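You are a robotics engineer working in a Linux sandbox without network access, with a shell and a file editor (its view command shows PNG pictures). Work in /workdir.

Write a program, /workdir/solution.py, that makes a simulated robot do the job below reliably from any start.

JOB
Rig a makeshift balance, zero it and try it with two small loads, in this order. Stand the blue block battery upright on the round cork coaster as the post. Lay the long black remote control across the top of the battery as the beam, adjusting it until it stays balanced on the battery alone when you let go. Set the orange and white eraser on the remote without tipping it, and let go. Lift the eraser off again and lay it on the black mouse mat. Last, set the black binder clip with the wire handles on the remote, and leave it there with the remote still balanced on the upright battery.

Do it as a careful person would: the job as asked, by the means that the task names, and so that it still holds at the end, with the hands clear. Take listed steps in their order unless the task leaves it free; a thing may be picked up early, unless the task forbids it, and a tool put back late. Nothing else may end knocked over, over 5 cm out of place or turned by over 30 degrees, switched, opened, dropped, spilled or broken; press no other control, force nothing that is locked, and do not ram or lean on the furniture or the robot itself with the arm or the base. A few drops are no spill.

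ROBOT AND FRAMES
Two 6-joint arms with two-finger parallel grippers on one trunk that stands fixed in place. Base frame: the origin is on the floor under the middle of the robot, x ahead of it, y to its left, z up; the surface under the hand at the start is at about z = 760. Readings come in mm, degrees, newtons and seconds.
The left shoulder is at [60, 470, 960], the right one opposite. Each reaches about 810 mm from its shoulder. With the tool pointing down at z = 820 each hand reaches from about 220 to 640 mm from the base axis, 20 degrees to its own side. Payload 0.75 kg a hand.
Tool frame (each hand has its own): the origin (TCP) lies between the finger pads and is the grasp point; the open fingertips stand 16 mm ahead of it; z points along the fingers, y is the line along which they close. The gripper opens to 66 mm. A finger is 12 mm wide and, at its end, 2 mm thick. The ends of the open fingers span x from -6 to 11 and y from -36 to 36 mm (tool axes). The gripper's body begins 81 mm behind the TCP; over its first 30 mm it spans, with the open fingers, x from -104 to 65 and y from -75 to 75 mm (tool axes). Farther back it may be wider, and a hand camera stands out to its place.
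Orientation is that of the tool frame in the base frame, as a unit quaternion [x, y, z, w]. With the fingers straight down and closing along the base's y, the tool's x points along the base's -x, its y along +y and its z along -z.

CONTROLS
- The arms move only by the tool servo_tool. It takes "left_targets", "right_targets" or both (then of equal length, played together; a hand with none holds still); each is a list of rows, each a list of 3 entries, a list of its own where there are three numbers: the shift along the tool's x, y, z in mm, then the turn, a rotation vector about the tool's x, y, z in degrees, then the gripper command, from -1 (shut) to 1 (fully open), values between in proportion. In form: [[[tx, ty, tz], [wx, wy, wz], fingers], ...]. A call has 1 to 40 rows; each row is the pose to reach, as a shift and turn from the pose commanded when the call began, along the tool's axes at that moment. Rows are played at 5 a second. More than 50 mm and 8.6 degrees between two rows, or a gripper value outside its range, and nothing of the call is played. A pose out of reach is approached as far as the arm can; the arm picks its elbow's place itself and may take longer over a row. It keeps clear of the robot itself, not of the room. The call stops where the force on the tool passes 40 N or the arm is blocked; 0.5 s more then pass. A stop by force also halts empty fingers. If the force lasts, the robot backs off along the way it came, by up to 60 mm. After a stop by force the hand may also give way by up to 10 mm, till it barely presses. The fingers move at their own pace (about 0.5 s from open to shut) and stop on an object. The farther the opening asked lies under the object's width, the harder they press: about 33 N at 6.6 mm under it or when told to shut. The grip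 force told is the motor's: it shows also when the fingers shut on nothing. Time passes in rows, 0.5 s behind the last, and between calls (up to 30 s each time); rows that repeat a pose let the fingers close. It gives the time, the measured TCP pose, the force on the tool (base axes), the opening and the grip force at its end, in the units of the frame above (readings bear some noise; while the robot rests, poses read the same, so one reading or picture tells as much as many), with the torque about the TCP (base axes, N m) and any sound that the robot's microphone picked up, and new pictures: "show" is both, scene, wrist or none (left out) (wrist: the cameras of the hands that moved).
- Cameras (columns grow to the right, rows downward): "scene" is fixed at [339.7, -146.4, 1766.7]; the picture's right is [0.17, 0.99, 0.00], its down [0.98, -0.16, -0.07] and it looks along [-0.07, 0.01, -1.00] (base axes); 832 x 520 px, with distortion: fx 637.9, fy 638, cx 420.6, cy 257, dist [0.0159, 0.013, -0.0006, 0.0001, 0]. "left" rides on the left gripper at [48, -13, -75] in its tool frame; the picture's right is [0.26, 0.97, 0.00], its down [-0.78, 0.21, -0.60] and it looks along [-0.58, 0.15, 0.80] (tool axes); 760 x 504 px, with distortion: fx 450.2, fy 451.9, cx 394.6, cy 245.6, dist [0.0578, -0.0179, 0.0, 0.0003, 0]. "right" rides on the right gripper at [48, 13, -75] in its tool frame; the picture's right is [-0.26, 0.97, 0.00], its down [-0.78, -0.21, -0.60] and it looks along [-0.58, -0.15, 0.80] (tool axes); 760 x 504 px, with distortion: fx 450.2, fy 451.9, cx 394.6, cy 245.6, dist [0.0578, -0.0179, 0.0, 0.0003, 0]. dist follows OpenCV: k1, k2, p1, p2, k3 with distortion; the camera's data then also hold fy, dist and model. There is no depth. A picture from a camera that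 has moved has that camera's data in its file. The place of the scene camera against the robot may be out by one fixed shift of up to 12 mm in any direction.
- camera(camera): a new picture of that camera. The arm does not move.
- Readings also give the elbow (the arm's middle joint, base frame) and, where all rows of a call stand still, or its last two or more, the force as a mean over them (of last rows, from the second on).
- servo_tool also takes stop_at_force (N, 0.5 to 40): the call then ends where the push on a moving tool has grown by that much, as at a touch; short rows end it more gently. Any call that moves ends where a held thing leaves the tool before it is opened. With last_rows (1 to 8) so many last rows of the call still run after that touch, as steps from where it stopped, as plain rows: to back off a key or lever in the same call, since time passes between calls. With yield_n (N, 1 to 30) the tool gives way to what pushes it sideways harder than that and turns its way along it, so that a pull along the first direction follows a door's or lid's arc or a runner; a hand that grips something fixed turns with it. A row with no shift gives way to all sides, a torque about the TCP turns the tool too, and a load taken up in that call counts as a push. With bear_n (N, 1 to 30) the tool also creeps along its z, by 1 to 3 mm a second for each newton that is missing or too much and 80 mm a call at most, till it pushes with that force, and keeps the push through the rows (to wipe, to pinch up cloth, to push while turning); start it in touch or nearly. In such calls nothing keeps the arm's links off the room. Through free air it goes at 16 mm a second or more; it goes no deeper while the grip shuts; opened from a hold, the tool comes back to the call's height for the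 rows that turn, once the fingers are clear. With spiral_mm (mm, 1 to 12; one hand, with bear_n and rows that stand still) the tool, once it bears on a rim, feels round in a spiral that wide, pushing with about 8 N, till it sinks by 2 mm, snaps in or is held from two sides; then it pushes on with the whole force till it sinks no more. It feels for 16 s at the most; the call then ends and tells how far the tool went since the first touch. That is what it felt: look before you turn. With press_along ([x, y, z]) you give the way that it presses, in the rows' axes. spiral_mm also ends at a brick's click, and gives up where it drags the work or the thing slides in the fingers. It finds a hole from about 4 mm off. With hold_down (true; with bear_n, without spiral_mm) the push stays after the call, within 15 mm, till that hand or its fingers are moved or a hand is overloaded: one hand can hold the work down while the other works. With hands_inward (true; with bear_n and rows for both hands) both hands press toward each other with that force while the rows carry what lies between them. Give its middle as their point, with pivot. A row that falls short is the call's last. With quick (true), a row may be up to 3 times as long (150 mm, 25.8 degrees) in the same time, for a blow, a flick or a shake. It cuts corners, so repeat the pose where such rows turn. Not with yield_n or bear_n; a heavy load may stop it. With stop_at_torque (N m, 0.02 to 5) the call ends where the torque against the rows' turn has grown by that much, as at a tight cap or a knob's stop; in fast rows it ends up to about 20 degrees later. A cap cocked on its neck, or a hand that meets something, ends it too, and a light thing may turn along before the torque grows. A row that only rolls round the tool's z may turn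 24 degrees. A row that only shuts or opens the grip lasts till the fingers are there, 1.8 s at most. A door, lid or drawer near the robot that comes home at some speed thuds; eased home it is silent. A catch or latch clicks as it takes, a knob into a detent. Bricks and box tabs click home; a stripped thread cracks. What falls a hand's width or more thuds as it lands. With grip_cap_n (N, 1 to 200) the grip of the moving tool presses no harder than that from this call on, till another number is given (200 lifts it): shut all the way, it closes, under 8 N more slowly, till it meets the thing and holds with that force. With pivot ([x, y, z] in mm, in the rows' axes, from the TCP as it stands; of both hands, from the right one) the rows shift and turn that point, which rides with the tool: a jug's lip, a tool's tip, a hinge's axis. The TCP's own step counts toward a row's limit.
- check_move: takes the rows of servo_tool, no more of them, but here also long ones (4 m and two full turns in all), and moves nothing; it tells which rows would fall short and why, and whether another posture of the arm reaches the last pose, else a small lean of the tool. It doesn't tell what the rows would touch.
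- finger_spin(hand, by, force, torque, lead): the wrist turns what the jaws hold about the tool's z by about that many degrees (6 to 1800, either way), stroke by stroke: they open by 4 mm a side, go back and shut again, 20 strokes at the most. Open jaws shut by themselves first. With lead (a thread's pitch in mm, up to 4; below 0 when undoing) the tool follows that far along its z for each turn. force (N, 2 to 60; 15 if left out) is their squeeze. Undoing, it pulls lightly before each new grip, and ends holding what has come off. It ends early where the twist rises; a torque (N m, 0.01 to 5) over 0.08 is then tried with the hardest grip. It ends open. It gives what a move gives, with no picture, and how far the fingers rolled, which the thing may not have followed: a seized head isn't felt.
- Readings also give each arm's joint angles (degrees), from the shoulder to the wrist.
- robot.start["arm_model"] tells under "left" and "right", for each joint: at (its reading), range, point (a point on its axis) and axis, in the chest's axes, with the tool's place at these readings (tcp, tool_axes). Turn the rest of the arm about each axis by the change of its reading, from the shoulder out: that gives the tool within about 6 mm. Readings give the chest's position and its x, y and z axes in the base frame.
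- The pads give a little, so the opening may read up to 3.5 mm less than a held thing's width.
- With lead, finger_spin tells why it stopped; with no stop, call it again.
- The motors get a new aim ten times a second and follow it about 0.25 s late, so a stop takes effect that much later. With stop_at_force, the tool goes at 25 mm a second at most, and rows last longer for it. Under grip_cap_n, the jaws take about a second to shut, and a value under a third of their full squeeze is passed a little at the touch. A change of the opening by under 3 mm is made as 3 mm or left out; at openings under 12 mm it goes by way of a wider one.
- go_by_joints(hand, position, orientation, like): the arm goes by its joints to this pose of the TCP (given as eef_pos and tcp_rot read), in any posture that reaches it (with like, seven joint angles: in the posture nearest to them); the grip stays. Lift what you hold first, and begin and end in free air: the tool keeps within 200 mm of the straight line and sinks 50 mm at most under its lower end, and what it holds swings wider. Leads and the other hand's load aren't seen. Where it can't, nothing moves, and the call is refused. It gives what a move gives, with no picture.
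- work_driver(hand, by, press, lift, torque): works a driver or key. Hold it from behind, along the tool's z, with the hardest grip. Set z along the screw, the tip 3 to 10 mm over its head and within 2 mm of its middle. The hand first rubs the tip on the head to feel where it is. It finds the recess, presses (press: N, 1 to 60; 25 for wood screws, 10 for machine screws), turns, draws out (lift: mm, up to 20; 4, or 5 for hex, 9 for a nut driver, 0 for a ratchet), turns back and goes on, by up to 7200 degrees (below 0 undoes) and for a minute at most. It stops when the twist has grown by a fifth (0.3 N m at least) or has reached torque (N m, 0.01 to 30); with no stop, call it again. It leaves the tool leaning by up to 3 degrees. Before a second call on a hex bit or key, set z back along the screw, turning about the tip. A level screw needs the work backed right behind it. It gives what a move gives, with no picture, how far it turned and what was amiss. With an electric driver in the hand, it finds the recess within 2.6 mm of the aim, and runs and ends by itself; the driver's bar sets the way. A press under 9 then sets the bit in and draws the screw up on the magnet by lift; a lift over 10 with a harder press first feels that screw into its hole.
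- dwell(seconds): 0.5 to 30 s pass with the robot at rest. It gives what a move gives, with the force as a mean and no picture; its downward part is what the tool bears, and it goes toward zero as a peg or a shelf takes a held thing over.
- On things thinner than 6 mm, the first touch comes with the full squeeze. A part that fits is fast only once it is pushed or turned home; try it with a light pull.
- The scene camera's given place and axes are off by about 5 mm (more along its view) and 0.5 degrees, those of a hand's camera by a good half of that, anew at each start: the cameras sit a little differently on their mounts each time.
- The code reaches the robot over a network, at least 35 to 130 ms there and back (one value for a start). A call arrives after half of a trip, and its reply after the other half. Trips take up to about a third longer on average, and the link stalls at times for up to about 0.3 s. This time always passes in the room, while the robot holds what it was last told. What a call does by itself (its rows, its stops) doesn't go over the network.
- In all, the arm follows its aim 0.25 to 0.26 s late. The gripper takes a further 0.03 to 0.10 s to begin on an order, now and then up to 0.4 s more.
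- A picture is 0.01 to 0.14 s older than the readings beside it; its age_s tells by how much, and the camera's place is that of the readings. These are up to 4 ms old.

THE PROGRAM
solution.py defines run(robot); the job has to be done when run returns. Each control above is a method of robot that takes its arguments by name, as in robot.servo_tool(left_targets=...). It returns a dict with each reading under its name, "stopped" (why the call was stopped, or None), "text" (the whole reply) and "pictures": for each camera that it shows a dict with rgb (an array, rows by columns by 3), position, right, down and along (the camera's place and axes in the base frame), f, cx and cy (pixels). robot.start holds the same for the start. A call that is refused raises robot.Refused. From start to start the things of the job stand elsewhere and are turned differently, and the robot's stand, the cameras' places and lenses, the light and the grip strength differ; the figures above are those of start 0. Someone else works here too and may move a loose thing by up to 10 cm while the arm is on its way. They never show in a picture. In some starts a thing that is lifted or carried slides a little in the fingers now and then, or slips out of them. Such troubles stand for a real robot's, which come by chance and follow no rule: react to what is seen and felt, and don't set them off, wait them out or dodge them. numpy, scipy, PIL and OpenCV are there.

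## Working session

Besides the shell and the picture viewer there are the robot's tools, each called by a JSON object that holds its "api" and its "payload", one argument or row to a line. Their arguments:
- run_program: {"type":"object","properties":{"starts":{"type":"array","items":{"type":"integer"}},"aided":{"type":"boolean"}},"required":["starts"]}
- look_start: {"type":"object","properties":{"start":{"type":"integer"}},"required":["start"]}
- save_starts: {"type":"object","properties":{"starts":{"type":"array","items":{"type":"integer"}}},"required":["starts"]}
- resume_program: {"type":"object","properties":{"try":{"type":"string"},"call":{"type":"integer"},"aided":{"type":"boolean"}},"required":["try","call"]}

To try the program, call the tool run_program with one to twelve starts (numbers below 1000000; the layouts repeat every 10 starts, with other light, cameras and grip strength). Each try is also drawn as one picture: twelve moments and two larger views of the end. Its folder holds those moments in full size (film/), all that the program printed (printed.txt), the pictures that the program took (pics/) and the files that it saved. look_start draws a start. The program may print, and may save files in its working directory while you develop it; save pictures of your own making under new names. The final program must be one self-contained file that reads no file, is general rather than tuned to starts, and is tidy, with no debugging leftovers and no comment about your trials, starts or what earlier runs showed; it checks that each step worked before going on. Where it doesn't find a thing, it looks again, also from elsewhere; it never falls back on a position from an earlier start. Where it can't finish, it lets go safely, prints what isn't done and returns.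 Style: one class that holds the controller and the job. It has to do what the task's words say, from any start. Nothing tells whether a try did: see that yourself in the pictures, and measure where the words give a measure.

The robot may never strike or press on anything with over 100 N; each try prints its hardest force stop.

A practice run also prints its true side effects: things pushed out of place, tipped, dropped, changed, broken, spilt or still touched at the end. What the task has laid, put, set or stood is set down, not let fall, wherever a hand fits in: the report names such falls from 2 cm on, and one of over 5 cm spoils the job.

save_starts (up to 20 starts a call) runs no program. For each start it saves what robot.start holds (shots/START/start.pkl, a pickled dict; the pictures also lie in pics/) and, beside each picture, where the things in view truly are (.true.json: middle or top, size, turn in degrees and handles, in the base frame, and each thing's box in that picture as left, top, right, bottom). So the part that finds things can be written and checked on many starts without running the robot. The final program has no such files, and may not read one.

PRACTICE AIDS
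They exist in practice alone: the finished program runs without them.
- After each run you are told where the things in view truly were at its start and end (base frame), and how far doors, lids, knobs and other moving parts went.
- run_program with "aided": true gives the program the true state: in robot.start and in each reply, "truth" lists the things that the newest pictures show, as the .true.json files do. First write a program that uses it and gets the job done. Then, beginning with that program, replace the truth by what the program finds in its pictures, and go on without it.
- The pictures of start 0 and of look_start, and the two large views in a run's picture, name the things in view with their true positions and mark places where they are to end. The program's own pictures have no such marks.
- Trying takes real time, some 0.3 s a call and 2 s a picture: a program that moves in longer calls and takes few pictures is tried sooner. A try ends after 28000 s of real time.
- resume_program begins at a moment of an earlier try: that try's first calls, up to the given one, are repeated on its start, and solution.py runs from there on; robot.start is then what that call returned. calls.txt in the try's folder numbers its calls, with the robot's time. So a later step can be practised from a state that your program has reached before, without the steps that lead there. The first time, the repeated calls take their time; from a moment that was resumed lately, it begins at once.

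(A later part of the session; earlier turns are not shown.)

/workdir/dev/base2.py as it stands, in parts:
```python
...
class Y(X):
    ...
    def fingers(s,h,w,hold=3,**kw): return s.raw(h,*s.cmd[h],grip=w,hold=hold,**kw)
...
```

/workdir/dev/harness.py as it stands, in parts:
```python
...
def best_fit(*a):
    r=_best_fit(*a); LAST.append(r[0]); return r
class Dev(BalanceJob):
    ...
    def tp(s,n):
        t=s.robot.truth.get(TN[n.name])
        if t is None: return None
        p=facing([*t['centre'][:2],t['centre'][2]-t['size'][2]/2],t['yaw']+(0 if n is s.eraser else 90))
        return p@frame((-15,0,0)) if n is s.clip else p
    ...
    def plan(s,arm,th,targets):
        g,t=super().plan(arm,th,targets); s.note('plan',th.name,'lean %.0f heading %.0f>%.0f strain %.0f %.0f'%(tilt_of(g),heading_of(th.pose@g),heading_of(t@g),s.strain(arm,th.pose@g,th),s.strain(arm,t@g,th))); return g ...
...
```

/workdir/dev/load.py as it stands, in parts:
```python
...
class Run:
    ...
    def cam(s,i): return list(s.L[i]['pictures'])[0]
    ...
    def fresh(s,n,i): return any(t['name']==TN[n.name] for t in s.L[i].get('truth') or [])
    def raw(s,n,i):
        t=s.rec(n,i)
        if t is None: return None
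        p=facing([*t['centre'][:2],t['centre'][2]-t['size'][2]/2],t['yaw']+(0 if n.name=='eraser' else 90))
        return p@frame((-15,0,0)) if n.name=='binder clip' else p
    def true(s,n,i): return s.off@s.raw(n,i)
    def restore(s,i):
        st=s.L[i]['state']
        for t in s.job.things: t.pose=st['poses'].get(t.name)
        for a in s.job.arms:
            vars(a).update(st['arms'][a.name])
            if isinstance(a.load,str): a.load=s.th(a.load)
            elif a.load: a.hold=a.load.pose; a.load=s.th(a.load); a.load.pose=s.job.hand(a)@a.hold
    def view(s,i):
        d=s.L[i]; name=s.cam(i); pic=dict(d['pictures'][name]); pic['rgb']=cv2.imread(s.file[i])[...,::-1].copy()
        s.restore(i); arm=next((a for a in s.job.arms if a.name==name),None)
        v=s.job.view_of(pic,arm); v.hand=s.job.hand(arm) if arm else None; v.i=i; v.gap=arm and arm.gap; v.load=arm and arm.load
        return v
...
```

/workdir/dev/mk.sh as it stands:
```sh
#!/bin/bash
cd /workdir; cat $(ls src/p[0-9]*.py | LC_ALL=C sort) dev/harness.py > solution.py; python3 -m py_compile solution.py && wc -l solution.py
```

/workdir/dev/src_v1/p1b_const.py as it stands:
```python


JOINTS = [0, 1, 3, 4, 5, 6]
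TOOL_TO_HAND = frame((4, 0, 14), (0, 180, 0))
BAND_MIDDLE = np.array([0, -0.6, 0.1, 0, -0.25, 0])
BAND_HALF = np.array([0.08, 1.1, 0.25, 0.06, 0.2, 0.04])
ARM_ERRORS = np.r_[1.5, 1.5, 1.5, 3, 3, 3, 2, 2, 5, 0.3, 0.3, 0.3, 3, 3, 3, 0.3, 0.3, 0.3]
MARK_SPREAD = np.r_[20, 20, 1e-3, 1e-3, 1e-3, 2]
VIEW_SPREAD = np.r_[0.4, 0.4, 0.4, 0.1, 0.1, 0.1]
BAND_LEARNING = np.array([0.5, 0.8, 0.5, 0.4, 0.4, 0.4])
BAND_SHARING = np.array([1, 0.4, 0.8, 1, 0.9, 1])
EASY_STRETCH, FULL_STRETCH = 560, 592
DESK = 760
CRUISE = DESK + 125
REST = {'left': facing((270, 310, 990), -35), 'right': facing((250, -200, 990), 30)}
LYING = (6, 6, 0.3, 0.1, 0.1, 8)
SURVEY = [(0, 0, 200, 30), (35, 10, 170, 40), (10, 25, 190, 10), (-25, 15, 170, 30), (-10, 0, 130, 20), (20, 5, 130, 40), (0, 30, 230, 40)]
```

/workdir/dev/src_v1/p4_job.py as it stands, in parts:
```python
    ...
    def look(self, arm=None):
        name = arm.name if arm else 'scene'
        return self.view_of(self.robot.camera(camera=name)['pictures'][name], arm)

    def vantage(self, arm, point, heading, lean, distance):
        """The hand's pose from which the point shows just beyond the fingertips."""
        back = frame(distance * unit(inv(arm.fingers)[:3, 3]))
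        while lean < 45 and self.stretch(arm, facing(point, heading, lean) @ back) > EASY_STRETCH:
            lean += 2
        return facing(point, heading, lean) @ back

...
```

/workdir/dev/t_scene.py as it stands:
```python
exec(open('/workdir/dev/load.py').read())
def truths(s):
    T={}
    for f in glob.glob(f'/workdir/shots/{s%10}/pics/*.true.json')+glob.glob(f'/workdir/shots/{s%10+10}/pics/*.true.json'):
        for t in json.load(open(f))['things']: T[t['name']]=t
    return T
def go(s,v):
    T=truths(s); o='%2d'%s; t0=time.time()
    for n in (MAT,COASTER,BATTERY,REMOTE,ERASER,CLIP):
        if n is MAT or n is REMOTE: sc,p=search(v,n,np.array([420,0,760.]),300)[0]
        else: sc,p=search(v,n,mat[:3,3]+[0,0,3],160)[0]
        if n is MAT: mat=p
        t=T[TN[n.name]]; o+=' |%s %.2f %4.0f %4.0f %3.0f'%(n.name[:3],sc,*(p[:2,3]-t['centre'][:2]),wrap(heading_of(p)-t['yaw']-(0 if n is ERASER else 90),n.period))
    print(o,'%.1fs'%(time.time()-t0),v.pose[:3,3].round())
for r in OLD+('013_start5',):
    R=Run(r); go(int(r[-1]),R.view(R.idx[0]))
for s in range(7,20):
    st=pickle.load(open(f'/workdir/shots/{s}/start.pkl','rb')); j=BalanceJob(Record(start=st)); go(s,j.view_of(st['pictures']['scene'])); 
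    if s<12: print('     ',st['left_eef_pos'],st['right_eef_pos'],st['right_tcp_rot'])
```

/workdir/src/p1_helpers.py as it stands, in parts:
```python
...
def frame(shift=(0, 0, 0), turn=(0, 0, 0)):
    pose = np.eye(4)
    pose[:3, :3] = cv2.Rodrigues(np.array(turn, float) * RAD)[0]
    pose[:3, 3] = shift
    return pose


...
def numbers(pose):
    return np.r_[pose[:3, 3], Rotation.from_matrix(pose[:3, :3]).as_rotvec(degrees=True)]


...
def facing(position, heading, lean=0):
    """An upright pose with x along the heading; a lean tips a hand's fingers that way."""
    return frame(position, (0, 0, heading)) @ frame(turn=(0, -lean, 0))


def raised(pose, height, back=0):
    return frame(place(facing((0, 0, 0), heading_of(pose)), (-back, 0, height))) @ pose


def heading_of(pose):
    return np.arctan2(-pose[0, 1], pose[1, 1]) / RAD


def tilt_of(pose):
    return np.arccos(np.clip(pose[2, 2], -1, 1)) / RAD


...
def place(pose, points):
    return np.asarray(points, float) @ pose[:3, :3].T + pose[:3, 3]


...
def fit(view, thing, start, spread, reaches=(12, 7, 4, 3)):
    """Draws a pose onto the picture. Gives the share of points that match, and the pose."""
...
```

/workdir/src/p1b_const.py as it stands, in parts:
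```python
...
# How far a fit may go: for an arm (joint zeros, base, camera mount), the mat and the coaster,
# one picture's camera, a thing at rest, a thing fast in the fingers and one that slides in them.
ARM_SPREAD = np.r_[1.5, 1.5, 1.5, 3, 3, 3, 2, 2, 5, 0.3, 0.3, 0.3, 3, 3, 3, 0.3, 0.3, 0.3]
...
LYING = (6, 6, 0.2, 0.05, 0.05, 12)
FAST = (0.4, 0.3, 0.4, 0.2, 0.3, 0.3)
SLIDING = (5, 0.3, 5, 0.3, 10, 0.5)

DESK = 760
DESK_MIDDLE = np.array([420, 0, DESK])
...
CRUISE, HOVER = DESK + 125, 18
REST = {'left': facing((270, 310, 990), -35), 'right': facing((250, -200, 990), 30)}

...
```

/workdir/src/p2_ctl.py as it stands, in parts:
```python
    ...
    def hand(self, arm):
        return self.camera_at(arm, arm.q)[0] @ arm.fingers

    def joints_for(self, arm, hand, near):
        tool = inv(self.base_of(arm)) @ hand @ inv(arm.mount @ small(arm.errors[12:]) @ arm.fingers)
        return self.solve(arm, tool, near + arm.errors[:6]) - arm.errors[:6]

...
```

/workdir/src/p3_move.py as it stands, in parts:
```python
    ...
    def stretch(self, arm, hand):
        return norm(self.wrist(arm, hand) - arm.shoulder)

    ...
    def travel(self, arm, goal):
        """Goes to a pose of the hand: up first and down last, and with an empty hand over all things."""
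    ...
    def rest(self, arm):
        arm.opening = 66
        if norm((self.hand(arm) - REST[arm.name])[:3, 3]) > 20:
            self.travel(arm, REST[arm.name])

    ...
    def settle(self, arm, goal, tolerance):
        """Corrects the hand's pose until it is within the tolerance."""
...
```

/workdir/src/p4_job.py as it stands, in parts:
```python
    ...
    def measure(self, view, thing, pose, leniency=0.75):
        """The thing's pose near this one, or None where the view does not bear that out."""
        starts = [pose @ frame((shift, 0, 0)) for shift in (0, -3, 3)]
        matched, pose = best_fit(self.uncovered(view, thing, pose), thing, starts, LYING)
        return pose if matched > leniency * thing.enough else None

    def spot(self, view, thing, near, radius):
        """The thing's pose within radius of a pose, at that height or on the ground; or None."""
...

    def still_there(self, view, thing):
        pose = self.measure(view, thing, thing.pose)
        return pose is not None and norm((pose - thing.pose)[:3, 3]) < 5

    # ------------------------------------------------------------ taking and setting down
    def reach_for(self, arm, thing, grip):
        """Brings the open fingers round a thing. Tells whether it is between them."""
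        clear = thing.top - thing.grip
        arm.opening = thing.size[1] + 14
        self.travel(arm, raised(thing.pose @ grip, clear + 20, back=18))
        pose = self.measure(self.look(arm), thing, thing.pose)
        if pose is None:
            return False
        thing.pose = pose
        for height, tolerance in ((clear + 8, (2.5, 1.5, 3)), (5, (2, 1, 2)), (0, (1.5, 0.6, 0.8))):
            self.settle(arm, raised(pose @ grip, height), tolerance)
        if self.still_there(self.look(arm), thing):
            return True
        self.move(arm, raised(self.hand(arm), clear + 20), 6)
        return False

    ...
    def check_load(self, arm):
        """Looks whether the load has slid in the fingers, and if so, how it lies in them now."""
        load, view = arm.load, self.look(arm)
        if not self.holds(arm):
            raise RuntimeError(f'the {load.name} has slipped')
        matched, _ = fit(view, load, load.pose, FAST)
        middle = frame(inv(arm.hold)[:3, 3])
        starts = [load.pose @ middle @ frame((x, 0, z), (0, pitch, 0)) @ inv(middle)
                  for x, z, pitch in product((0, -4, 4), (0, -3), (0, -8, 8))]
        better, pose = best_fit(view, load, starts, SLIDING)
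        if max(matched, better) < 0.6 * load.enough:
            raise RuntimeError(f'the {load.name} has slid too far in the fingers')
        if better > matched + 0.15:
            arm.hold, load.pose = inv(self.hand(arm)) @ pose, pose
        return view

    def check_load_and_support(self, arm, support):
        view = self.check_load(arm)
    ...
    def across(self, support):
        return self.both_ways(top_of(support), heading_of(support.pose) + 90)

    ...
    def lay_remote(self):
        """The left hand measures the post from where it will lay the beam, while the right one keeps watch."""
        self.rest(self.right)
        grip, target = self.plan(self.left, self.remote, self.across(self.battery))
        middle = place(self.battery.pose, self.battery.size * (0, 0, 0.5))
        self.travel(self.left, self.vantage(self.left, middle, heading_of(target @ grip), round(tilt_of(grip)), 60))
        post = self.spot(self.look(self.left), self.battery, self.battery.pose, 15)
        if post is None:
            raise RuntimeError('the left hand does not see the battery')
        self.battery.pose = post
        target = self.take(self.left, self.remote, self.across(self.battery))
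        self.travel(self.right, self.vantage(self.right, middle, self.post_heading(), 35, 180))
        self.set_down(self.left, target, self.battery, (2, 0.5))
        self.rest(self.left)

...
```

```bash
cd /workdir && sed -i "s/(0 if n.name=='eraser' else 90)/(180 if n.name=='eraser' else 90)/" dev/load.py && sed -i "s/(0 if n is s.eraser else 90)/(180 if n is s.eraser else 90)/" dev/harness.py && sed -i "s/(0 if n is ERASER else 90)/(180 if n is ERASER else 90)/" dev/t_scene.py && cd dev && cat > t_er3.py <<'E'
from load import *
for run in sys.argv[1:]:
    R=Run(run); j=R.job; b=j.eraser; o=[]
    for i in R.after:
        if R.cam(i)!='right' or not R.fresh(b,i): continue
        v=R.view(i)
        if v.load is not None and v.load is not b: continue
        tr=R.true(b,i)
        if norm((v.hand-tr)[:2,3])>70: continue
        if v.load is None:
            tr=facing((*tr[:2,3],763 if tr[2,3]<780 else tr[2,3]),heading_of(tr))
            r=[best_fit(v,b,[tr@frame((d+x,0,0)) for x in (0,-3,3)],LYING) for d in (-4,4)]
            o.append('%d h%.0f %.2f/%.2f x%.1f/%.1f'%(i,v.hand[2,3]-tr[2,3],r[0][0],r[1][0],*[(inv(tr)@p)[0,3] for _,p in r]))
        else:
            p=b.pose
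            if (inv(tr)@p)[0,0]<0: p=p@frame(turn=(0,0,180))
            m0=fit(v,b,p,FAST)[0]; m1,p1=best_fit(v,b,[p@frame((x,0,z)) for x in (0,-4,4) for z in (0,-3)],(5,.3,5,.3,.3,.5))
            m2,p2=best_fit(v,b,[p@frame((x,0,z),(0,a,0)) for x in (0,-4,4) for z in (0,-3) for a in (0,-8,8)],SLIDING)
            n1,n2=numbers(inv(p)@p1),numbers(inv(p)@p2)
            o.append('\n     L%d %.2f | %.2f x%.1f z%.1f | %.2f x%.1f z%.1f p%.1f'%(i,m0,m1,n1[0],n1[2],m2,n2[0],n2[2],n2[4]))
    print(run,' ; '.join(o))
E
(python3 t_er3.py 015_start10{0,1,5} > /tmp/o1 & python3 t_er3.py 015_start106 014_start{5,7} > /tmp/o2; wait; cat /tmp/o1 /tmp/o2)
```

```text
015_start100 49 h136 0.88/0.88 x-1.0/-1.0 ; 111 h116 0.68/0.68 x-1.0/-1.0 ; 184 h216 0.75/0.75 x-0.9/-0.9 ; 189 h34 0.87/0.87 x-1.3/-1.4 ; 196 h4 0.82/0.81 x-1.8/-1.8 ; 
     L199 0.93 | 0.93 x-0.4 z-0.4 | 0.93 x-0.3 z-0.5 p-1.0 ; 
     L202 0.84 | 0.84 x-0.3 z-0.5 | 0.84 x-0.2 z-0.6 p-1.3 ; 
     L221 0.83 | 0.83 x-0.3 z-0.5 | 0.84 x-0.2 z-0.6 p-0.9 ; 233 h34 0.86/0.86 x-1.5/-1.5 ; 237 h5 0.80/0.38 x-2.2/1.1 ; 
     L240 0.82 | 0.85 x0.1 z-1.3 | 0.84 x0.2 z-1.4 p-1.0 ; 
     L243 0.95 | 0.96 x0.0 z-1.2 | 0.97 x0.0 z-1.3 p-0.7 ; 
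     L257 0.95 | 0.96 x0.0 z-1.2 | 0.95 x0.1 z-1.3 p-0.9
015_start101 151 h35 0.85/0.32 x-3.6/0.6 ; 157 h5 0.76/0.27 x-4.2/2.1 ; 
     L160 0.53 | 0.87 x-3.7 z-0.4 | 0.89 x-3.3 z-0.8 p-1.1 ; 
     L164 0.59 | 0.58 x0.1 z-0.4 | 0.80 x-1.0 z-1.9 p6.9 ; 
     L179 0.50 | 0.50 x-0.6 z-0.2 | 0.84 x3.4 z0.5 p12.3 ; 226 h151 0.00/0.00 x-4.0/4.0 ; 228 h170 0.62/0.62 x-1.7/-1.7 ; 261 h148 0.00/0.00 x-4.0/4.0 ; 263 h172 0.62/0.62 x-1.0/-1.0 ; 296 h149 0.00/0.00 x-4.0/4.0 ; 298 h171 0.61/0.62 x-1.4/-1.4 ; 331 h148 0.00/0.00 x-4.0/4.0 ; 333 h173 0.61/0.61 x-0.9/-0.9 ; 366 h149 0.00/0.00 x-4.0/4.0 ; 368 h171 0.60/0.62 x-1.2/-1.2 ; 401 h148 0.00/0.00 x-4.0/4.0 ; 403 h173 0.62/0.62 x-1.1/-1.1 ; 436 h152 0.00/0.00 x-4.0/4.0 ; 438 h170 0.62/0.62 x-1.3/-1.3 ; 471 h149 0.00/0.00 x-4.0/4.0 ; 473 h170 0.62/0.62 x-1.0/-1.0 ; 506 h151 0.00/0.00 x-4.0/4.0 ; 508 h172 0.59/0.59 x-1.0/-1.0 ; 541 h149 0.00/0.00 x-4.0/4.0 ; 543 h170 0.62/0.62 x-1.0/-1.0 ; 576 h149 0.00/0.00 x-4.0/4.0 ; 578 h169 0.61/0.61 x-1.1/-1.1 ; 611 h149 0.00/0.00 x-4.0/4.0 ; 613 h171 0.62/0.62 x-1.3/-1.3 ; 646 h149 0.00/0.00 x-4.0/4.0 ; 648 h169 0.62/0.62 x-1.1/-1.1 ; 681 h150 0.00/0.00 x-4.0/4.0 ; 683 h170 0.61/0.61 x-0.9/-0.9 ; 716 h151 0.00/0.00 x-4.0/4.0 ; 718 h170 0.62/0.62 x-1.3/-1.3 ; 751 h147 0.00/0.00 x-4.0/4.0 ; 753 h169 0.62/0.62 x-1.1/-1.1 ; 786 h149 0.00/0.00 x-4.0/4.0 ; 788 h168 0.62/0.62 x-1.2/-1.2
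015_start105 46 h132 0.71/0.86 x-0.7/-0.7 ; 86 h112 0.57/0.57 x-1.0/-1.0 ; 146 h208 0.64/0.64 x-1.0/-1.0 ; 151 h31 0.84/0.79 x-3.0/-3.0 ; 164 h5 0.77/0.54 x-4.1/-3.2 ; 
     L167 0.20 | 0.87 x-5.3 z-1.0 | 0.80 x-5.0 z-1.2 p-1.5 ; 
     L170 0.86 | 0.86 x0.2 z0.2 | 0.87 x0.2 z0.2 p-0.2 ; 
     L191 0.81 | 0.81 x0.0 z0.4 | 0.81 x0.1 z0.3 p-0.2 ; 203 h30 0.93/0.93 x-3.3/-3.3 ; 209 h6 0.79/0.40 x-4.4/8.8 ; 
     L212 0.41 | 0.87 x-4.4 z-0.7 | 0.87 x-4.2 z-0.8 p-1.4 ; 
     L215 0.90 | 0.91 x-0.0 z0.2 | 0.92 x-0.1 z0.3 p0.6 ; 
     L236 0.95 | 0.94 x-0.1 z0.4 | 0.95 x0.1 z0.2 p-1.4
015_start106 46 h135 0.96/0.96 x-0.5/-0.5 ; 92 h114 0.65/0.65 x-0.4/-0.4 ; 104 h116 0.65/0.65 x-0.3/-0.3 ; 116 h116 0.65/0.65 x-0.6/-0.6 ; 168 h215 0.86/0.86 x-0.1/-0.0 ; 173 h33 0.85/0.85 x-1.1/-1.1 ; 191 h6 0.83/0.83 x-1.5/-1.5 ; 
     L194 0.91 | 0.91 x0.1 z-0.2 | 0.91 x0.1 z-0.3 p-0.6 ; 200 h219 0.73/0.73 x-0.4/-0.4 ; 205 h34 0.83/0.83 x-1.4/-1.4 ; 212 h4 0.73/0.72 x-1.8/-1.8 ; 
     L215 0.94 | 0.94 x-0.0 z0.1 | 0.94 x0.0 z0.0 p-0.6 ; 
     L218 0.84 | 0.85 x0.0 z0.1 | 0.86 x0.1 z0.0 p-0.9 ; 
     L235 0.83 | 0.83 x0.1 z0.1 | 0.83 x0.1 z0.0 p-0.8 ; 247 h34 0.91/0.91 x-0.2/-0.2 ; 254 h6 0.75/0.75 x-0.6/-0.6 ; 
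     L257 0.86 | 0.86 x0.8 z-0.9 | 0.86 x0.9 z-1.0 p-1.1 ; 
     L260 0.68 | 0.68 x0.8 z-1.0 | 0.85 x1.3 z-0.8 p-2.4 ; 
     L277 0.66 | 0.67 x0.8 z-0.9 | 0.84 x1.3 z-0.8 p-2.3
014_start5 47 h134 0.70/0.70 x-1.7/-1.7 ; 86 h111 0.47/0.47 x-1.3/-1.3 ; 137 h205 0.66/0.66 x-0.9/-0.9 ; 142 h35 0.79/0.79 x-1.0/-1.0 ; 146 h7 0.84/0.84 x-0.4/-0.4 ; 
     L149 0.73 | 0.94 x3.6 z-2.7 | 0.92 x3.7 z-2.8 p-1.2 ; 
     L152 0.90 | 0.90 x0.1 z0.0 | 0.89 x0.1 z0.0 p-0.1 ; 
     L167 0.91 | 0.91 x-0.0 z0.1 | 0.94 x-0.0 z-0.0 p0.4 ; 179 h32 0.77/0.76 x-1.9/-1.9 ; 188 h6 0.86/0.86 x-0.9/-0.9 ; 
     L191 0.68 | 0.87 x3.6 z-1.3 | 0.87 x3.6 z-1.4 p-0.6 ; 
     L194 0.93 | 0.93 x-0.1 z0.1 | 0.93 x-0.1 z0.1 p0.2 ; 
     L211 0.92 | 0.92 x-0.1 z0.3 | 0.92 x-0.0 z0.2 p-0.7
014_start7 46 h132 0.97/0.97 x-0.3/-0.3 ; 86 h114 0.70/0.70 x-0.4/-0.4 ; 142 h208 0.96/0.96 x-0.9/-0.9 ; 147 h34 0.79/0.79 x-1.6/-1.6 ; 154 h5 0.86/0.85 x-1.5/-1.4 ; 
     L157 0.89 | 0.89 x0.0 z0.6 | 0.91 x0.7 z1.2 p-4.0 ; 
     L160 0.90 | 0.90 x0.1 z0.5 | 0.91 x0.2 z0.5 p-0.9 ; 
     L183 0.94 | 0.94 x0.1 z0.6 | 0.91 x0.2 z0.6 p-1.0 ; 195 h34 0.75/0.76 x-1.2/-1.2 ; 204 h6 0.87/0.87 x-1.0/-1.0 ; 
     L207 0.74 | 0.93 x3.2 z-1.9 | 0.93 x3.4 z-2.0 p-0.6 ; 
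     L210 0.94 | 0.94 x0.1 z-0.2 | 0.94 x0.1 z-0.2 p-0.0 ; 
     L227 0.92 | 0.92 x0.2 z-0.1 | 0.92 x0.3 z-0.1 p-0.7
```

```bash
cd /workdir && python3 - <<'E'
def sub(p,old,new):
    s=open(p).read(); assert old in s,old; open(p,'w').write(s.replace(old,new))
sub('src/p1b_const.py',"""FAST = (0.4, 0.3, 0.4, 0.2, 0.3, 0.3)
SLIDING = (5, 0.3, 5, 0.3, 10, 0.5)
""","""FAST = (0.4, 0.3, 0.4, 0.2, 0.3, 0.3)
SLIDING = (5, 0.3, 5, 0.2, 0.3, 0.3)
PIVOTING = (5, 0.3, 5, 0.2, 10, 0.3)
""")
sub('src/p1b_const.py',"""# one picture's camera, a thing at rest, a thing fast in the fingers and one that slides in them.""",
"""# one picture's camera, a thing at rest, and a thing that is fast, slides or pivots in the fingers.""")
sub('src/p1b_const.py',"facing((250, -200, 990), 30)","facing((170, -230, 990), 50)")
sub('src/p4_job.py',"""        matched, _ = fit(view, load, load.pose, FAST)
        middle = frame(inv(arm.hold)[:3, 3])
        starts = [load.pose @ middle @ frame((x, 0, z), (0, pitch, 0)) @ inv(middle)
                  for x, z, pitch in product((0, -4, 4), (0, -3), (0, -8, 8))]
        better, pose = best_fit(view, load, starts, SLIDING)
        if max(matched, better) < 0.6 * load.enough:
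            raise RuntimeError(f'the {load.name} has slid too far in the fingers')
        if better > matched + 0.15:
            arm.hold, load.pose = inv(self.hand(arm)) @ pose, pose
        return view
""","""        matched, _ = fit(view, load, load.pose, FAST)
        tips = frame(inv(arm.hold)[:3, 3])
        for spread, pitches in ((SLIDING, [0]), (PIVOTING, [0, -8, 8])):
            starts = [load.pose @ tips @ frame((x, 0, z), (0, pitch, 0)) @ inv(tips)
                      for x, z, pitch in product((0, -4, 4), (0, -3), pitches)]
            better, pose = best_fit(view, load, starts, spread)
            if better > matched + 0.15:
                matched, arm.hold, load.pose = better, inv(self.hand(arm)) @ pose, pose
        if matched < 0.6 * load.enough:
            raise RuntimeError(f'the {load.name} has slid too far in the fingers')
        return view
""")
sub('src/p4_job.py',"""        self.rest(self.right)
        grip, target = self.plan(self.left, self.remote, self.across(self.battery))
        middle = place(self.battery.pose, self.battery.size * (0, 0, 0.5))
        self.travel(self.left, self.vantage(self.left, middle, heading_of(target @ grip), round(tilt_of(grip)), 60))
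        post = self.spot(self.look(self.left), self.battery, self.battery.pose, 15)
        if post is None:
            raise RuntimeError('the left hand does not see the battery')
        self.battery.pose = post
""","""        self.rest(self.right)
        grip, target = self.plan(self.left, self.remote, self.across(self.battery))
        middle = place(self.battery.pose, self.battery.size * (0, 0, 0.5))
        laying, aside = facing(middle, heading_of(target @ grip), tilt_of(grip)), inv(self.left.fingers)[1, 3]
        for distance in (55, 80, 110):
            self.travel(self.left, laying @ frame((-distance / 2, -aside, distance)))
            if (post := self.measure(self.look(self.left), self.battery, self.battery.pose)) is not None:
                break
        else:
            raise RuntimeError('the left hand does not see the battery')
        self.battery.pose = post
""")
E
cd dev && cat > /tmp/r.py <<'E'
import sys; sys.path.insert(0,'/workdir/dev')
from load import *
R=Run('015_start100'); j=R.job; R.restore(60); a=j.right
print(R.L[0]['arm_model']['right']['range'])
for p in (facing((250,-200,990),30),REST['right']):
    print(j.joints_for(a,p,a.q), j.stretch(a,p))
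E
python3 /tmp/r.py
```

```text
[[-175.0, 175.0], [-104.0, 70.0], [0.0, 0.0], [2.0, 178.0], [-175.0, 175.0], [-105.0, 126.0], [-175.0, 175.0]]
[ 55.67  -3.23 104.75  -1.96  79.92  25.29] 413.22438006581564
[ 66.32 -15.37 117.38  -1.98  79.59  15.94] 362.080450549282
```

```bash
cd /workdir && python3 - <<'E'
def sub(p,old,new):
    s=open(p).read(); assert old in s,old; open(p,'w').write(s.replace(old,new))
sub('src/p4_job.py',"""    def still_there(self, view, thing):
        pose = self.measure(view, thing, thing.pose)
        return pose is not None and norm((pose - thing.pose)[:3, 3]) < 5
""","""    def still_there(self, view, thing, within=5):
        \"\"\"Whether the view shows a thing near its last pose. If so, the new pose is taken over.\"\"\"
        pose = self.measure(view, thing, thing.pose)
        if pose is None or norm((pose - thing.pose)[:3, 3]) > within:
            return False
        thing.pose = pose
        return True
""")
sub('src/p4_job.py',"""        pose = self.measure(self.look(arm), thing, thing.pose)
        if pose is None:
            return False
        thing.pose = pose
        for height, tolerance in ((clear + 8, (2.5, 1.5, 3)), (5, (2, 1, 2)), (0, (1.5, 0.6, 0.8))):
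            self.settle(arm, raised(pose @ grip, height), tolerance)
        if self.still_there(self.look(arm), thing):
""","""        if not self.still_there(self.look(arm), thing, 10):
            return False
        for height, tolerance in ((clear + 8, (2.5, 1.5, 3)), (5, (2, 1, 2)), (0, (1.5, 0.6, 0.8))):
            self.settle(arm, raised(thing.pose @ grip, height), tolerance)
        if self.still_there(self.look(arm), thing, 4):
""")
E
dev/mk.sh
```

```text
1103 solution.py
```

{"api": "run_program", "payload": {
  "starts": [111,112,113,114,117,118],
  "aided": true
}}

```text
start 111: the program ran to its end; ended at 508 s after 261 calls; force stops 0; side effects: none; picture: runs/016_start111/film.png
truly, at the start (base frame, mm): block battery middle [410.0, -130.0, 787.0], turned -90.0 degrees; coaster middle [430.0, -10.0, 766.0], turned -90.0 degrees; remote control middle [274.0, 205.0, 769.0], turned 5.0 degrees; eraser middle [330.0, 0.0, 769.0], turned -90.0 degrees; mouse mat middle [421.0, -93.0, 761.0], turned -91.0 degrees; binder clip middle [330.0, -110.0, 771.0], turned 0.0 degrees; computer glass door middle [549.0, -281.0, 996.0], turned to 0.0 degrees (shut 0.0, open 48.0); back thumb button middle [489.0, -157.0, 784.0], slid to -0.0 (shut 0.0, open 1.0); forward thumb button middle [488.0, -141.0, 784.0], slid to -0.0 (shut 0.0, open 1.0); left mouse button middle [502.0, -119.0, 789.0], slid to -0.0 (shut 0.0, open 1.0); number pad dot key middle [360.0, 116.0, 785.0], slid to -0.0 (shut 0.0, open 4.0); number pad enter key middle [370.0, 97.0, 786.0], slid to -0.0 (shut 0.0, open 4.0); number pad three key middle [379.0, 116.0, 786.0], slid to -0.0 (shut 0.0, open 4.0); number pad zero key middle [360.0, 145.0,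 785.0], slid to -0.0 (shut 0.0, open 4.0); number pad two key middle [379.0, 135.0, 786.0], slid to -0.0 (shut 0.0, open 4.0); number pad six key middle [398.0, 116.0, 787.0], slid to -0.0 (shut 0.0, open 4.0)
truly, at the end (base frame, mm): block battery middle [432.0, -10.0, 793.0], turned -53.0 degrees; coaster middle [430.0, -10.0, 766.0], turned -90.0 degrees; remote control middle [431.0, -9.0, 826.0], turned 37.0 degrees; eraser middle [422.0, -121.0, 769.0], turned -136.0 degrees; mouse mat middle [421.0, -93.0, 761.0], turned -91.0 degrees; binder clip middle [443.0, -1.0, 841.0], turned -53.0 degrees; second alt key middle [358.0, 314.0, 785.0], slid to -0.0 (shut 0.0, open 4.0); fn key middle [358.0, 290.0, 785.0], slid to -0.0 (shut 0.0, open 4.0); menu key middle [359.0, 266.0, 785.0], slid to -0.0 (shut 0.0, open 4.0); dot key middle [377.0, 312.0, 786.0], slid to -0.0 (shut 0.0, open 4.0); slash key middle [377.0, 292.0, 786.0], slid to -0.0 (shut 0.0, open 4.0); comma key middle [377.0, 331.0, 786.0], slid to -0.0 (shut 0.0, open 4.0); second ctrl key middle [359.0, 242.0, 785.0], slid to -0.0 (shut 0.0, open 4.0); m key middle [377.0, 350.0, 786.0], slid to -0.0 (shut 0.0, open 4.0); second shift key middle [378.0, 257.0, 786.0], slid to -0.0 (shut 0.0, open 4.0); space key middle [358.0, 385.0, 785.0], slid to -0.0 (shut 0.0, open 4.0)
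truly, parts that move: computer glass door turns from 0 (shut) to 48 (open) degrees: 0 at the start, 0 to 0 on the way, 0 at the end; back thumb button slides from 0 (shut) to 1 (open) mm: -0 at the start, -0 to -0 on the way, -0 at the end; forward thumb button slides from 0 (shut) to 1 (open) mm: -0 at the start, -0 to -0 on the way, -0 at the end; left mouse button slides from 0 (shut) to 1 (open) mm: -0 at the start, -0 to -0 on the way, -0 at the end; number pad dot key slides from 0 (shut) to 4 (open) mm: -0 at the start, -0 to -0 on the way, -0 at the end; number pad enter key slides from 0 (shut) to 4 (open) mm: -0 at the start, -0 to -0 on the way, -0 at the end; number pad three key slides from 0 (shut) to 4 (open) mm: -0 at the start, -0 to -0 on the way, -0 at the end; number pad zero key slides from 0 (shut) to 4 (open) mm: -0 at the start, -0 to -0 on the way, -0 at the end
The job is done.
calls 262 pictures 59 real 451 s events 0

start 112: the program ran to its end; ended at 519 s after 266 calls; force stops 0; side effects: none; picture: runs/016_start112/film.png
truly, at the start (base frame, mm): block battery middle [460.0, -180.0, 787.0], turned -90.0 degrees; coaster middle [480.0, -60.0, 766.0], turned -90.0 degrees; remote control middle [323.0, 170.0, 769.0], turned -175.0 degrees; eraser middle [380.0, -50.0, 769.0], turned -90.0 degrees; mouse mat middle [471.0, -143.0, 761.0], turned -91.0 degrees; binder clip middle [380.0, -160.0, 771.0], turned 0.0 degrees; computer glass door middle [599.0, -331.0, 996.0], turned to 0.0 degrees (shut 0.0, open 48.0); back thumb button middle [539.0, -207.0, 784.0], slid to -0.0 (shut 0.0, open 1.0); forward thumb button middle [538.0, -191.0, 784.0], slid to -0.0 (shut 0.0, open 1.0); left mouse button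 middle [552.0, -169.0, 789.0], slid to -0.0 (shut 0.0, open 1.0); scroll wheel middle [567.0, -168.0, 786.0], turned to -0.0 degrees (shut 0.0, open 360.0); number pad dot key middle [410.0, 66.0, 785.0], slid to -0.0 (shut 0.0, open 4.0); computer mouse middle [570.0, -200.0, 783.0], turned 0.0 degrees; number pad zero key middle [410.0, 95.0, 785.0], slid to -0.0 (shut 0.0, open 4.0); number pad enter key middle [420.0, 47.0, 786.0], slid to -0.0 (shut 0.0, open 4.0); number pad three key middle [429.0, 66.0, 786.0], slid to -0.0 (shut 0.0, open 4.0)
truly, at the end (base frame, mm): block battery middle [483.0, -58.0, 793.0], turned -51.0 degrees; coaster middle [480.0, -60.0, 766.0], turned -90.0 degrees; remote control middle [481.0, -56.0, 826.0], turned -141.0 degrees; eraser middle [473.0, -187.0, 769.0], turned -146.0 degrees; mouse mat middle [472.0, -143.0, 761.0], turned -91.0 degrees; binder clip middle [493.0, -47.0, 841.0], turned -51.0 degrees; space key middle [408.0, 335.0, 785.0], slid to -0.0 (shut 0.0, open 4.0); second alt key middle [408.0, 264.0, 785.0], slid to -0.0 (shut 0.0, open 4.0); fn key middle [408.0, 240.0, 785.0], slid to -0.0 (shut 0.0, open 4.0); n key middle [427.0, 319.0, 786.0], slid to -0.0 (shut 0.0, open 4.0); m key middle [427.0, 300.0, 786.0], slid to -0.0 (shut 0.0, open 4.0); b key middle [427.0, 338.0, 786.0], slid to -0.0 (shut 0.0, open 4.0); comma key middle [427.0, 281.0, 786.0], slid to -0.0 (shut 0.0, open 4.0); v key middle [426.0, 357.0, 786.0], slid to -0.0 (shut 0.0, open 4.0); dot key middle [427.0, 261.0, 786.0], slid to -0.0 (shut 0.0, open 4.0); menu key middle [409.0, 216.0, 785.0], slid to -0.0 (shut 0.0, open 4.0)
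truly, parts that move: computer glass door turns from 0 (shut) to 48 (open) degrees: 0 at the start, 0 to 0 on the way, 0 at the end; back thumb button slides from 0 (shut) to 1 (open) mm: -0 at the start, -0 to -0 on the way, -0 at the end; forward thumb button slides from 0 (shut) to 1 (open) mm: -0 at the start, -0 to -0 on the way, -0 at the end; left mouse button slides from 0 (shut) to 1 (open) mm: -0 at the start, -0 to -0 on the way, -0 at the end; scroll wheel turns from 0 (shut) to 360 (open) degrees: -0 at the start, -0 to -0 on the way, -0 at the end; number pad dot key slides from 0 (shut) to 4 (open) mm: -0 at the start, -0 to -0 on the way, -0 at the end; number pad zero key slides from 0 (shut) to 4 (open) mm: -0 at the start, -0 to -0 on the way, -0 at the end; number pad enter key slides from 0 (shut) to 4 (open) mm: -0 at the start, -0 to -0 on the way, -0 at the end
The job is done.
calls 267 pictures 59 real 463 s events 1

start 113: the program ran to its end; ended at 522 s after 267 calls; force stops 0; side effects: none; picture: runs/016_start113/film.png
truly, at the start (base frame, mm): block battery middle [410.0, -180.0, 787.0], turned -90.0 degrees; coaster middle [430.0, -60.0, 766.0], turned -90.0 degrees; remote control middle [283.0, 124.0, 769.0], turned 13.0 degrees; eraser middle [330.0, -50.0, 769.0], turned -90.0 degrees; mouse mat middle [422.0, -143.0, 761.0], turned -91.0 degrees; binder clip middle [330.0, -160.0, 771.0], turned 0.0 degrees; computer glass door middle [549.0, -331.0, 996.0], turned to 0.0 degrees (shut 0.0, open 48.0); number pad dot key middle [360.0, 66.0, 785.0], slid to -0.0 (shut 0.0, open 4.0); number pad zero key middle [360.0, 95.0, 785.0], slid to -0.0 (shut 0.0, open 4.0); number pad two key middle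 [379.0, 85.0, 786.0], slid to -0.0 (shut 0.0, open 4.0); number pad three key middle [379.0, 66.0, 786.0], slid to -0.0 (shut 0.0, open 4.0); number pad enter key middle [370.0, 47.0, 786.0], slid to -0.0 (shut 0.0, open 4.0); number pad one key middle [379.0, 104.0, 786.0], slid to -0.0 (shut 0.0, open 4.0); number pad five key middle [398.0, 86.0, 787.0], slid to -0.0 (shut 0.0, open 4.0); number pad six key middle [398.0, 67.0, 787.0], slid to -0.0 (shut 0.0, open 4.0); number pad four key middle [398.0, 105.0, 787.0], slid to -0.0 (shut 0.0, open 4.0)
truly, at the end (base frame, mm): block battery middle [433.0, -59.0, 793.0], turned -55.0 degrees; coaster middle [430.0, -60.0, 766.0], turned -90.0 degrees; remote control middle [433.0, -59.0, 826.0], turned 35.0 degrees; eraser middle [421.0, -186.0, 769.0], turned -143.0 degrees; mouse mat middle [422.0, -142.0, 761.0], turned -91.0 degrees; binder clip middle [443.0, -50.0, 841.0], turned -54.0 degrees; space key middle [357.0, 335.0, 785.0], slid to -0.0 (shut 0.0, open 4.0); second alt key middle [358.0, 264.0, 785.0], slid to -0.0 (shut 0.0, open 4.0); m key middle [377.0, 300.0, 786.0], slid to -0.0 (shut 0.0, open 4.0); n key middle [377.0, 319.0, 786.0], slid to -0.0 (shut 0.0, open 4.0); comma key middle [377.0, 281.0, 786.0], slid to -0.0 (shut 0.0, open 4.0); b key middle [376.0, 338.0, 786.0], slid to -0.0 (shut 0.0, open 4.0); fn key middle [358.0, 240.0, 785.0], slid to -0.0 (shut 0.0, open 4.0); dot key middle [377.0, 262.0, 786.0], slid to -0.0 (shut 0.0, open 4.0); v key middle [376.0, 357.0, 786.0], slid to -0.0 (shut 0.0, open 4.0); j key middle [396.0, 309.0, 787.0], slid to -0.0 (shut 0.0, open 4.0)
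truly, parts that move: computer glass door turns from 0 (shut) to 48 (open) degrees: 0 at the start, 0 to 0 on the way, 0 at the end; number pad dot key slides from 0 (shut) to 4 (open) mm: -0 at the start, -0 to -0 on the way, -0 at the end; number pad zero key slides from 0 (shut) to 4 (open) mm: -0 at the start, -0 to -0 on the way, -0 at the end; number pad two key slides from 0 (shut) to 4 (open) mm: -0 at the start, -0 to -0 on the way, -0 at the end; number pad three key slides from 0 (shut) to 4 (open) mm: -0 at the start, -0 to -0 on the way, -0 at the end; number pad enter key slides from 0 (shut) to 4 (open) mm: -0 at the start, -0 to -0 on the way, -0 at the end; number pad one key slides from 0 (shut) to 4 (open) mm: -0 at the start, -0 to -0 on the way, -0 at the end; number pad five key slides from 0 (shut) to 4 (open) mm: -0 at the start, -0 to -0 on the way, -0 at the end
The job is done.
calls 268 pictures 59 real 464 s events 0

start 114: the program ran to its end; ended at 533 s after 262 calls; force stops 0; side effects: none; picture: runs/016_start114/film.png
truly, at the start (base frame, mm): block battery middle [410.0, -130.0, 787.0], turned -90.0 degrees; coaster middle [430.0, -10.0, 766.0], turned -90.0 degrees; remote control middle [279.0, 190.0, 769.0], turned -172.0 degrees; eraser middle [330.0, 0.0, 769.0], turned -90.0 degrees; mouse mat middle [421.0, -93.0, 761.0], turned -91.0 degrees; binder clip middle [330.0, -110.0, 771.0], turned 0.0 degrees; number pad enter key middle [370.0, 97.0, 786.0], slid to -0.0 (shut 0.0, open 4.0); number pad dot key middle [360.0, 116.0, 785.0], slid to -0.0 (shut 0.0, open 4.0); number pad three key middle [379.0, 116.0, 786.0], slid to -0.0 (shut 0.0, open 4.0); number pad six key middle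 [398.0, 116.0, 787.0], slid to -0.0 (shut 0.0, open 4.0); number pad plus key middle [408.0, 97.0, 788.0], slid to -0.0 (shut 0.0, open 4.0); number pad two key middle [379.0, 135.0, 786.0], slid to -0.0 (shut 0.0, open 4.0); number pad zero key middle [360.0, 145.0, 785.0], slid to -0.0 (shut 0.0, open 4.0); number pad five key middle [398.0, 135.0, 787.0], slid to -0.0 (shut 0.0, open 4.0); number pad nine key middle [417.0, 117.0, 788.0], slid to -0.0 (shut 0.0, open 4.0); number pad one key middle [379.0, 154.0, 786.0], slid to -0.0 (shut 0.0, open 4.0)
truly, at the end (base frame, mm): block battery middle [432.0, -9.0, 793.0], turned -52.0 degrees; coaster middle [430.0, -10.0, 766.0], turned -90.0 degrees; remote control middle [431.0, -9.0, 826.0], turned -143.0 degrees; eraser middle [423.0, -134.0, 769.0], turned -137.0 degrees; mouse mat middle [422.0, -92.0, 761.0], turned -91.0 degrees; binder clip middle [441.0, -2.0, 841.0], turned -52.0 degrees; second alt key middle [358.0, 314.0, 785.0], slid to -0.0 (shut 0.0, open 4.0); fn key middle [358.0, 290.0, 785.0], slid to -0.0 (shut 0.0, open 4.0); menu key middle [359.0, 266.0, 785.0], slid to -0.0 (shut 0.0, open 4.0); dot key middle [377.0, 312.0, 786.0], slid to -0.0 (shut 0.0, open 4.0); slash key middle [377.0, 292.0, 786.0], slid to -0.0 (shut 0.0, open 4.0); comma key middle [377.0, 331.0, 786.0], slid to -0.0 (shut 0.0, open 4.0); second ctrl key middle [359.0, 242.0, 785.0], slid to -0.0 (shut 0.0, open 4.0); m key middle [377.0, 350.0, 786.0], slid to -0.0 (shut 0.0, open 4.0); space key middle [358.0, 385.0, 785.0], slid to -0.0 (shut 0.0, open 4.0); second shift key middle [378.0, 257.0, 786.0], slid to -0.0 (shut 0.0, open 4.0)
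truly, parts that move: number pad enter key slides from 0 (shut) to 4 (open) mm: -0 at the start, -0 to -0 on the way, -0 at the end; number pad dot key slides from 0 (shut) to 4 (open) mm: -0 at the start, -0 to -0 on the way, -0 at the end; number pad three key slides from 0 (shut) to 4 (open) mm: -0 at the start, -0 to -0 on the way, -0 at the end; number pad six key slides from 0 (shut) to 4 (open) mm: -0 at the start, -0 to -0 on the way, -0 at the end; number pad plus key slides from 0 (shut) to 4 (open) mm: -0 at the start, -0 to -0 on the way, -0 at the end; number pad two key slides from 0 (shut) to 4 (open) mm: -0 at the start, -0 to -0 on the way, -0 at the end; number pad zero key slides from 0 (shut) to 4 (open) mm: -0 at the start, -0 to -0 on the way, -0 at the end; number pad five key slides from 0 (shut) to 4 (open) mm: -0 at the start, -0 to -0 on the way, -0 at the end
The job is done.
calls 263 pictures 59 real 486 s events 3

start 117: the program ran to its end; ended at 525 s after 261 calls; force stops 0; side effects: none; picture: runs/016_start117/film.png
truly, at the start (base frame, mm): block battery middle [460.0, -130.0, 787.0], turned -90.0 degrees; coaster middle [480.0, -10.0, 766.0], turned -90.0 degrees; remote control middle [330.0, 177.0, 769.0], turned 5.0 degrees; eraser middle [380.0, 0.0, 769.0], turned -90.0 degrees; mouse mat middle [471.0, -93.0, 761.0], turned -91.0 degrees; binder clip middle [380.0, -110.0, 771.0], turned 0.0 degrees; computer glass door middle [599.0, -281.0, 996.0], turned to 0.0 degrees (shut 0.0, open 48.0); number pad dot key middle [410.0, 116.0, 785.0], slid to -0.0 (shut 0.0, open 4.0); number pad enter key middle [420.0, 97.0, 786.0], slid to -0.0 (shut 0.0, open 4.0); number pad zero key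 middle [410.0, 145.0, 785.0], slid to -0.0 (shut 0.0, open 4.0); number pad three key middle [429.0, 116.0, 786.0], slid to -0.0 (shut 0.0, open 4.0); back thumb button middle [539.0, -157.0, 784.0], slid to -0.0 (shut 0.0, open 1.0); number pad two key middle [429.0, 135.0, 786.0], slid to -0.0 (shut 0.0, open 4.0); forward thumb button middle [538.0, -141.0, 784.0], slid to -0.0 (shut 0.0, open 1.0); right key middle [409.0, 178.0, 785.0], slid to -0.0 (shut 0.0, open 4.0); number pad one key middle [429.0, 154.0, 786.0], slid to -0.0 (shut 0.0, open 4.0)
truly, at the end (base frame, mm): block battery middle [482.0, -9.0, 793.0], turned -48.0 degrees; coaster middle [481.0, -10.0, 766.0], turned -90.0 degrees; remote control middle [480.0, -8.0, 826.0], turned 42.0 degrees; eraser middle [471.0, -136.0, 769.0], turned -141.0 degrees; mouse mat middle [472.0, -92.0, 761.0], turned -91.0 degrees; binder clip middle [491.0, 0.0, 841.0], turned -48.0 degrees; second alt key middle [408.0, 314.0, 785.0], slid to -0.0 (shut 0.0, open 4.0); fn key middle [408.0, 290.0, 785.0], slid to -0.0 (shut 0.0, open 4.0); menu key middle [409.0, 266.0, 785.0], slid to -0.0 (shut 0.0, open 4.0); second ctrl key middle [409.0, 242.0, 785.0], slid to -0.0 (shut 0.0, open 4.0); dot key middle [427.0, 311.0, 786.0], slid to -0.0 (shut 0.0, open 4.0); space key middle [408.0, 385.0, 785.0], slid to -0.0 (shut 0.0, open 4.0); slash key middle [427.0, 292.0, 786.0], slid to -0.0 (shut 0.0, open 4.0); comma key middle [427.0, 331.0, 786.0], slid to -0.0 (shut 0.0, open 4.0); m key middle [427.0, 350.0, 786.0], slid to -0.0 (shut 0.0, open 4.0); second shift key middle [428.0, 257.0, 786.0], slid to -0.0 (shut 0.0, open 4.0)
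truly, parts that move: computer glass door turns from 0 (shut) to 48 (open) degrees: 0 at the start, 0 to 0 on the way, 0 at the end; number pad dot key slides from 0 (shut) to 4 (open) mm: -0 at the start, -0 to -0 on the way, -0 at the end; number pad enter key slides from 0 (shut) to 4 (open) mm: -0 at the start, -0 to -0 on the way, -0 at the end; number pad zero key slides from 0 (shut) to 4 (open) mm: -0 at the start, -0 to -0 on the way, -0 at the end; number pad three key slides from 0 (shut) to 4 (open) mm: -0 at the start, -0 to -0 on the way, -0 at the end; back thumb button slides from 0 (shut) to 1 (open) mm: -0 at the start, -0 to -0 on the way, -0 at the end; number pad two key slides from 0 (shut) to 4 (open) mm: -0 at the start, -0 to -0 on the way, -0 at the end; forward thumb button slides from 0 (shut) to 1 (open) mm: -0 at the start, -0 to -0 on the way, -0 at the end
The job is done.
calls 262 pictures 59 real 466 s events 0

start 118: the program ran to its end; ended at 536 s after 276 calls; force stops 0; side effects: none; picture: runs/016_start118/film.png
truly, at the start (base frame, mm): block battery middle [460.0, -130.0, 787.0], turned -90.0 degrees; coaster middle [480.0, -10.0, 766.0], turned -90.0 degrees; remote control middle [329.0, 173.0, 769.0], turned -169.0 degrees; eraser middle [380.0, 0.0, 769.0], turned -90.0 degrees; mouse mat middle [471.0, -93.0, 761.0], turned -91.0 degrees; binder clip middle [380.0, -110.0, 771.0], turned 0.0 degrees; computer glass door middle [599.0, -281.0, 996.0], turned to 0.0 degrees (shut 0.0, open 48.0); number pad dot key middle [410.0, 116.0, 785.0], slid to -0.0 (shut 0.0, open 4.0); number pad enter key middle [420.0, 97.0, 786.0], slid to -0.0 (shut 0.0, open 4.0); number pad zero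 key middle [410.0, 145.0, 785.0], slid to -0.0 (shut 0.0, open 4.0); number pad three key middle [429.0, 116.0, 786.0], slid to -0.0 (shut 0.0, open 4.0); number pad two key middle [429.0, 135.0, 786.0], slid to -0.0 (shut 0.0, open 4.0); number pad six key middle [448.0, 116.0, 787.0], slid to -0.0 (shut 0.0, open 4.0); number pad one key middle [429.0, 154.0, 786.0], slid to -0.0 (shut 0.0, open 4.0); right key middle [409.0, 178.0, 785.0], slid to -0.0 (shut 0.0, open 4.0); number pad plus key middle [458.0, 97.0, 788.0], slid to -0.0 (shut 0.0, open 4.0)
truly, at the end (base frame, mm): block battery middle [481.0, -7.0, 793.0], turned -49.0 degrees; coaster middle [480.0, -10.0, 766.0], turned -90.0 degrees; remote control middle [481.0, -6.0, 826.0], turned -139.0 degrees; eraser middle [471.0, -137.0, 769.0], turned -141.0 degrees; mouse mat middle [472.0, -92.0, 761.0], turned -91.0 degrees; binder clip middle [492.0, 2.0, 841.0], turned -49.0 degrees; second alt key middle [408.0, 314.0, 785.0], slid to -0.0 (shut 0.0, open 4.0); fn key middle [408.0, 290.0, 785.0], slid to -0.0 (shut 0.0, open 4.0); menu key middle [409.0, 266.0, 785.0], slid to -0.0 (shut 0.0, open 4.0); second ctrl key middle [409.0, 242.0, 785.0], slid to -0.0 (shut 0.0, open 4.0); dot key middle [427.0, 311.0, 786.0], slid to -0.0 (shut 0.0, open 4.0); slash key middle [427.0, 292.0, 786.0], slid to -0.0 (shut 0.0, open 4.0); comma key middle [427.0, 331.0, 786.0], slid to -0.0 (shut 0.0, open 4.0); space key middle [408.0, 385.0, 785.0], slid to -0.0 (shut 0.0, open 4.0); m key middle [427.0, 350.0, 786.0], slid to -0.0 (shut 0.0, open 4.0); second shift key middle [428.0, 257.0, 786.0], slid to -0.0 (shut 0.0, open 4.0)
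truly, parts that move: computer glass door turns from 0 (shut) to 48 (open) degrees: 0 at the start, 0 to 0 on the way, 0 at the end; number pad dot key slides from 0 (shut) to 4 (open) mm: -0 at the start, -0 to -0 on the way, -0 at the end; number pad enter key slides from 0 (shut) to 4 (open) mm: -0 at the start, -0 to -0 on the way, -0 at the end; number pad zero key slides from 0 (shut) to 4 (open) mm: -0 at the start, -0 to -0 on the way, -0 at the end; number pad three key slides from 0 (shut) to 4 (open) mm: -0 at the start, -0 to -0 on the way, -0 at the end; number pad two key slides from 0 (shut) to 4 (open) mm: -0 at the start, -0 to -0 on the way, -0 at the end; number pad six key slides from 0 (shut) to 4 (open) mm: -0 at the start, -0 to -0 on the way, -0 at the end; number pad one key slides from 0 (shut) to 4 (open) mm: -0 at the start, -0 to -0 on the way, -0 at the end
The job is done.
calls 277 pictures 59 real 487 s events 0
```

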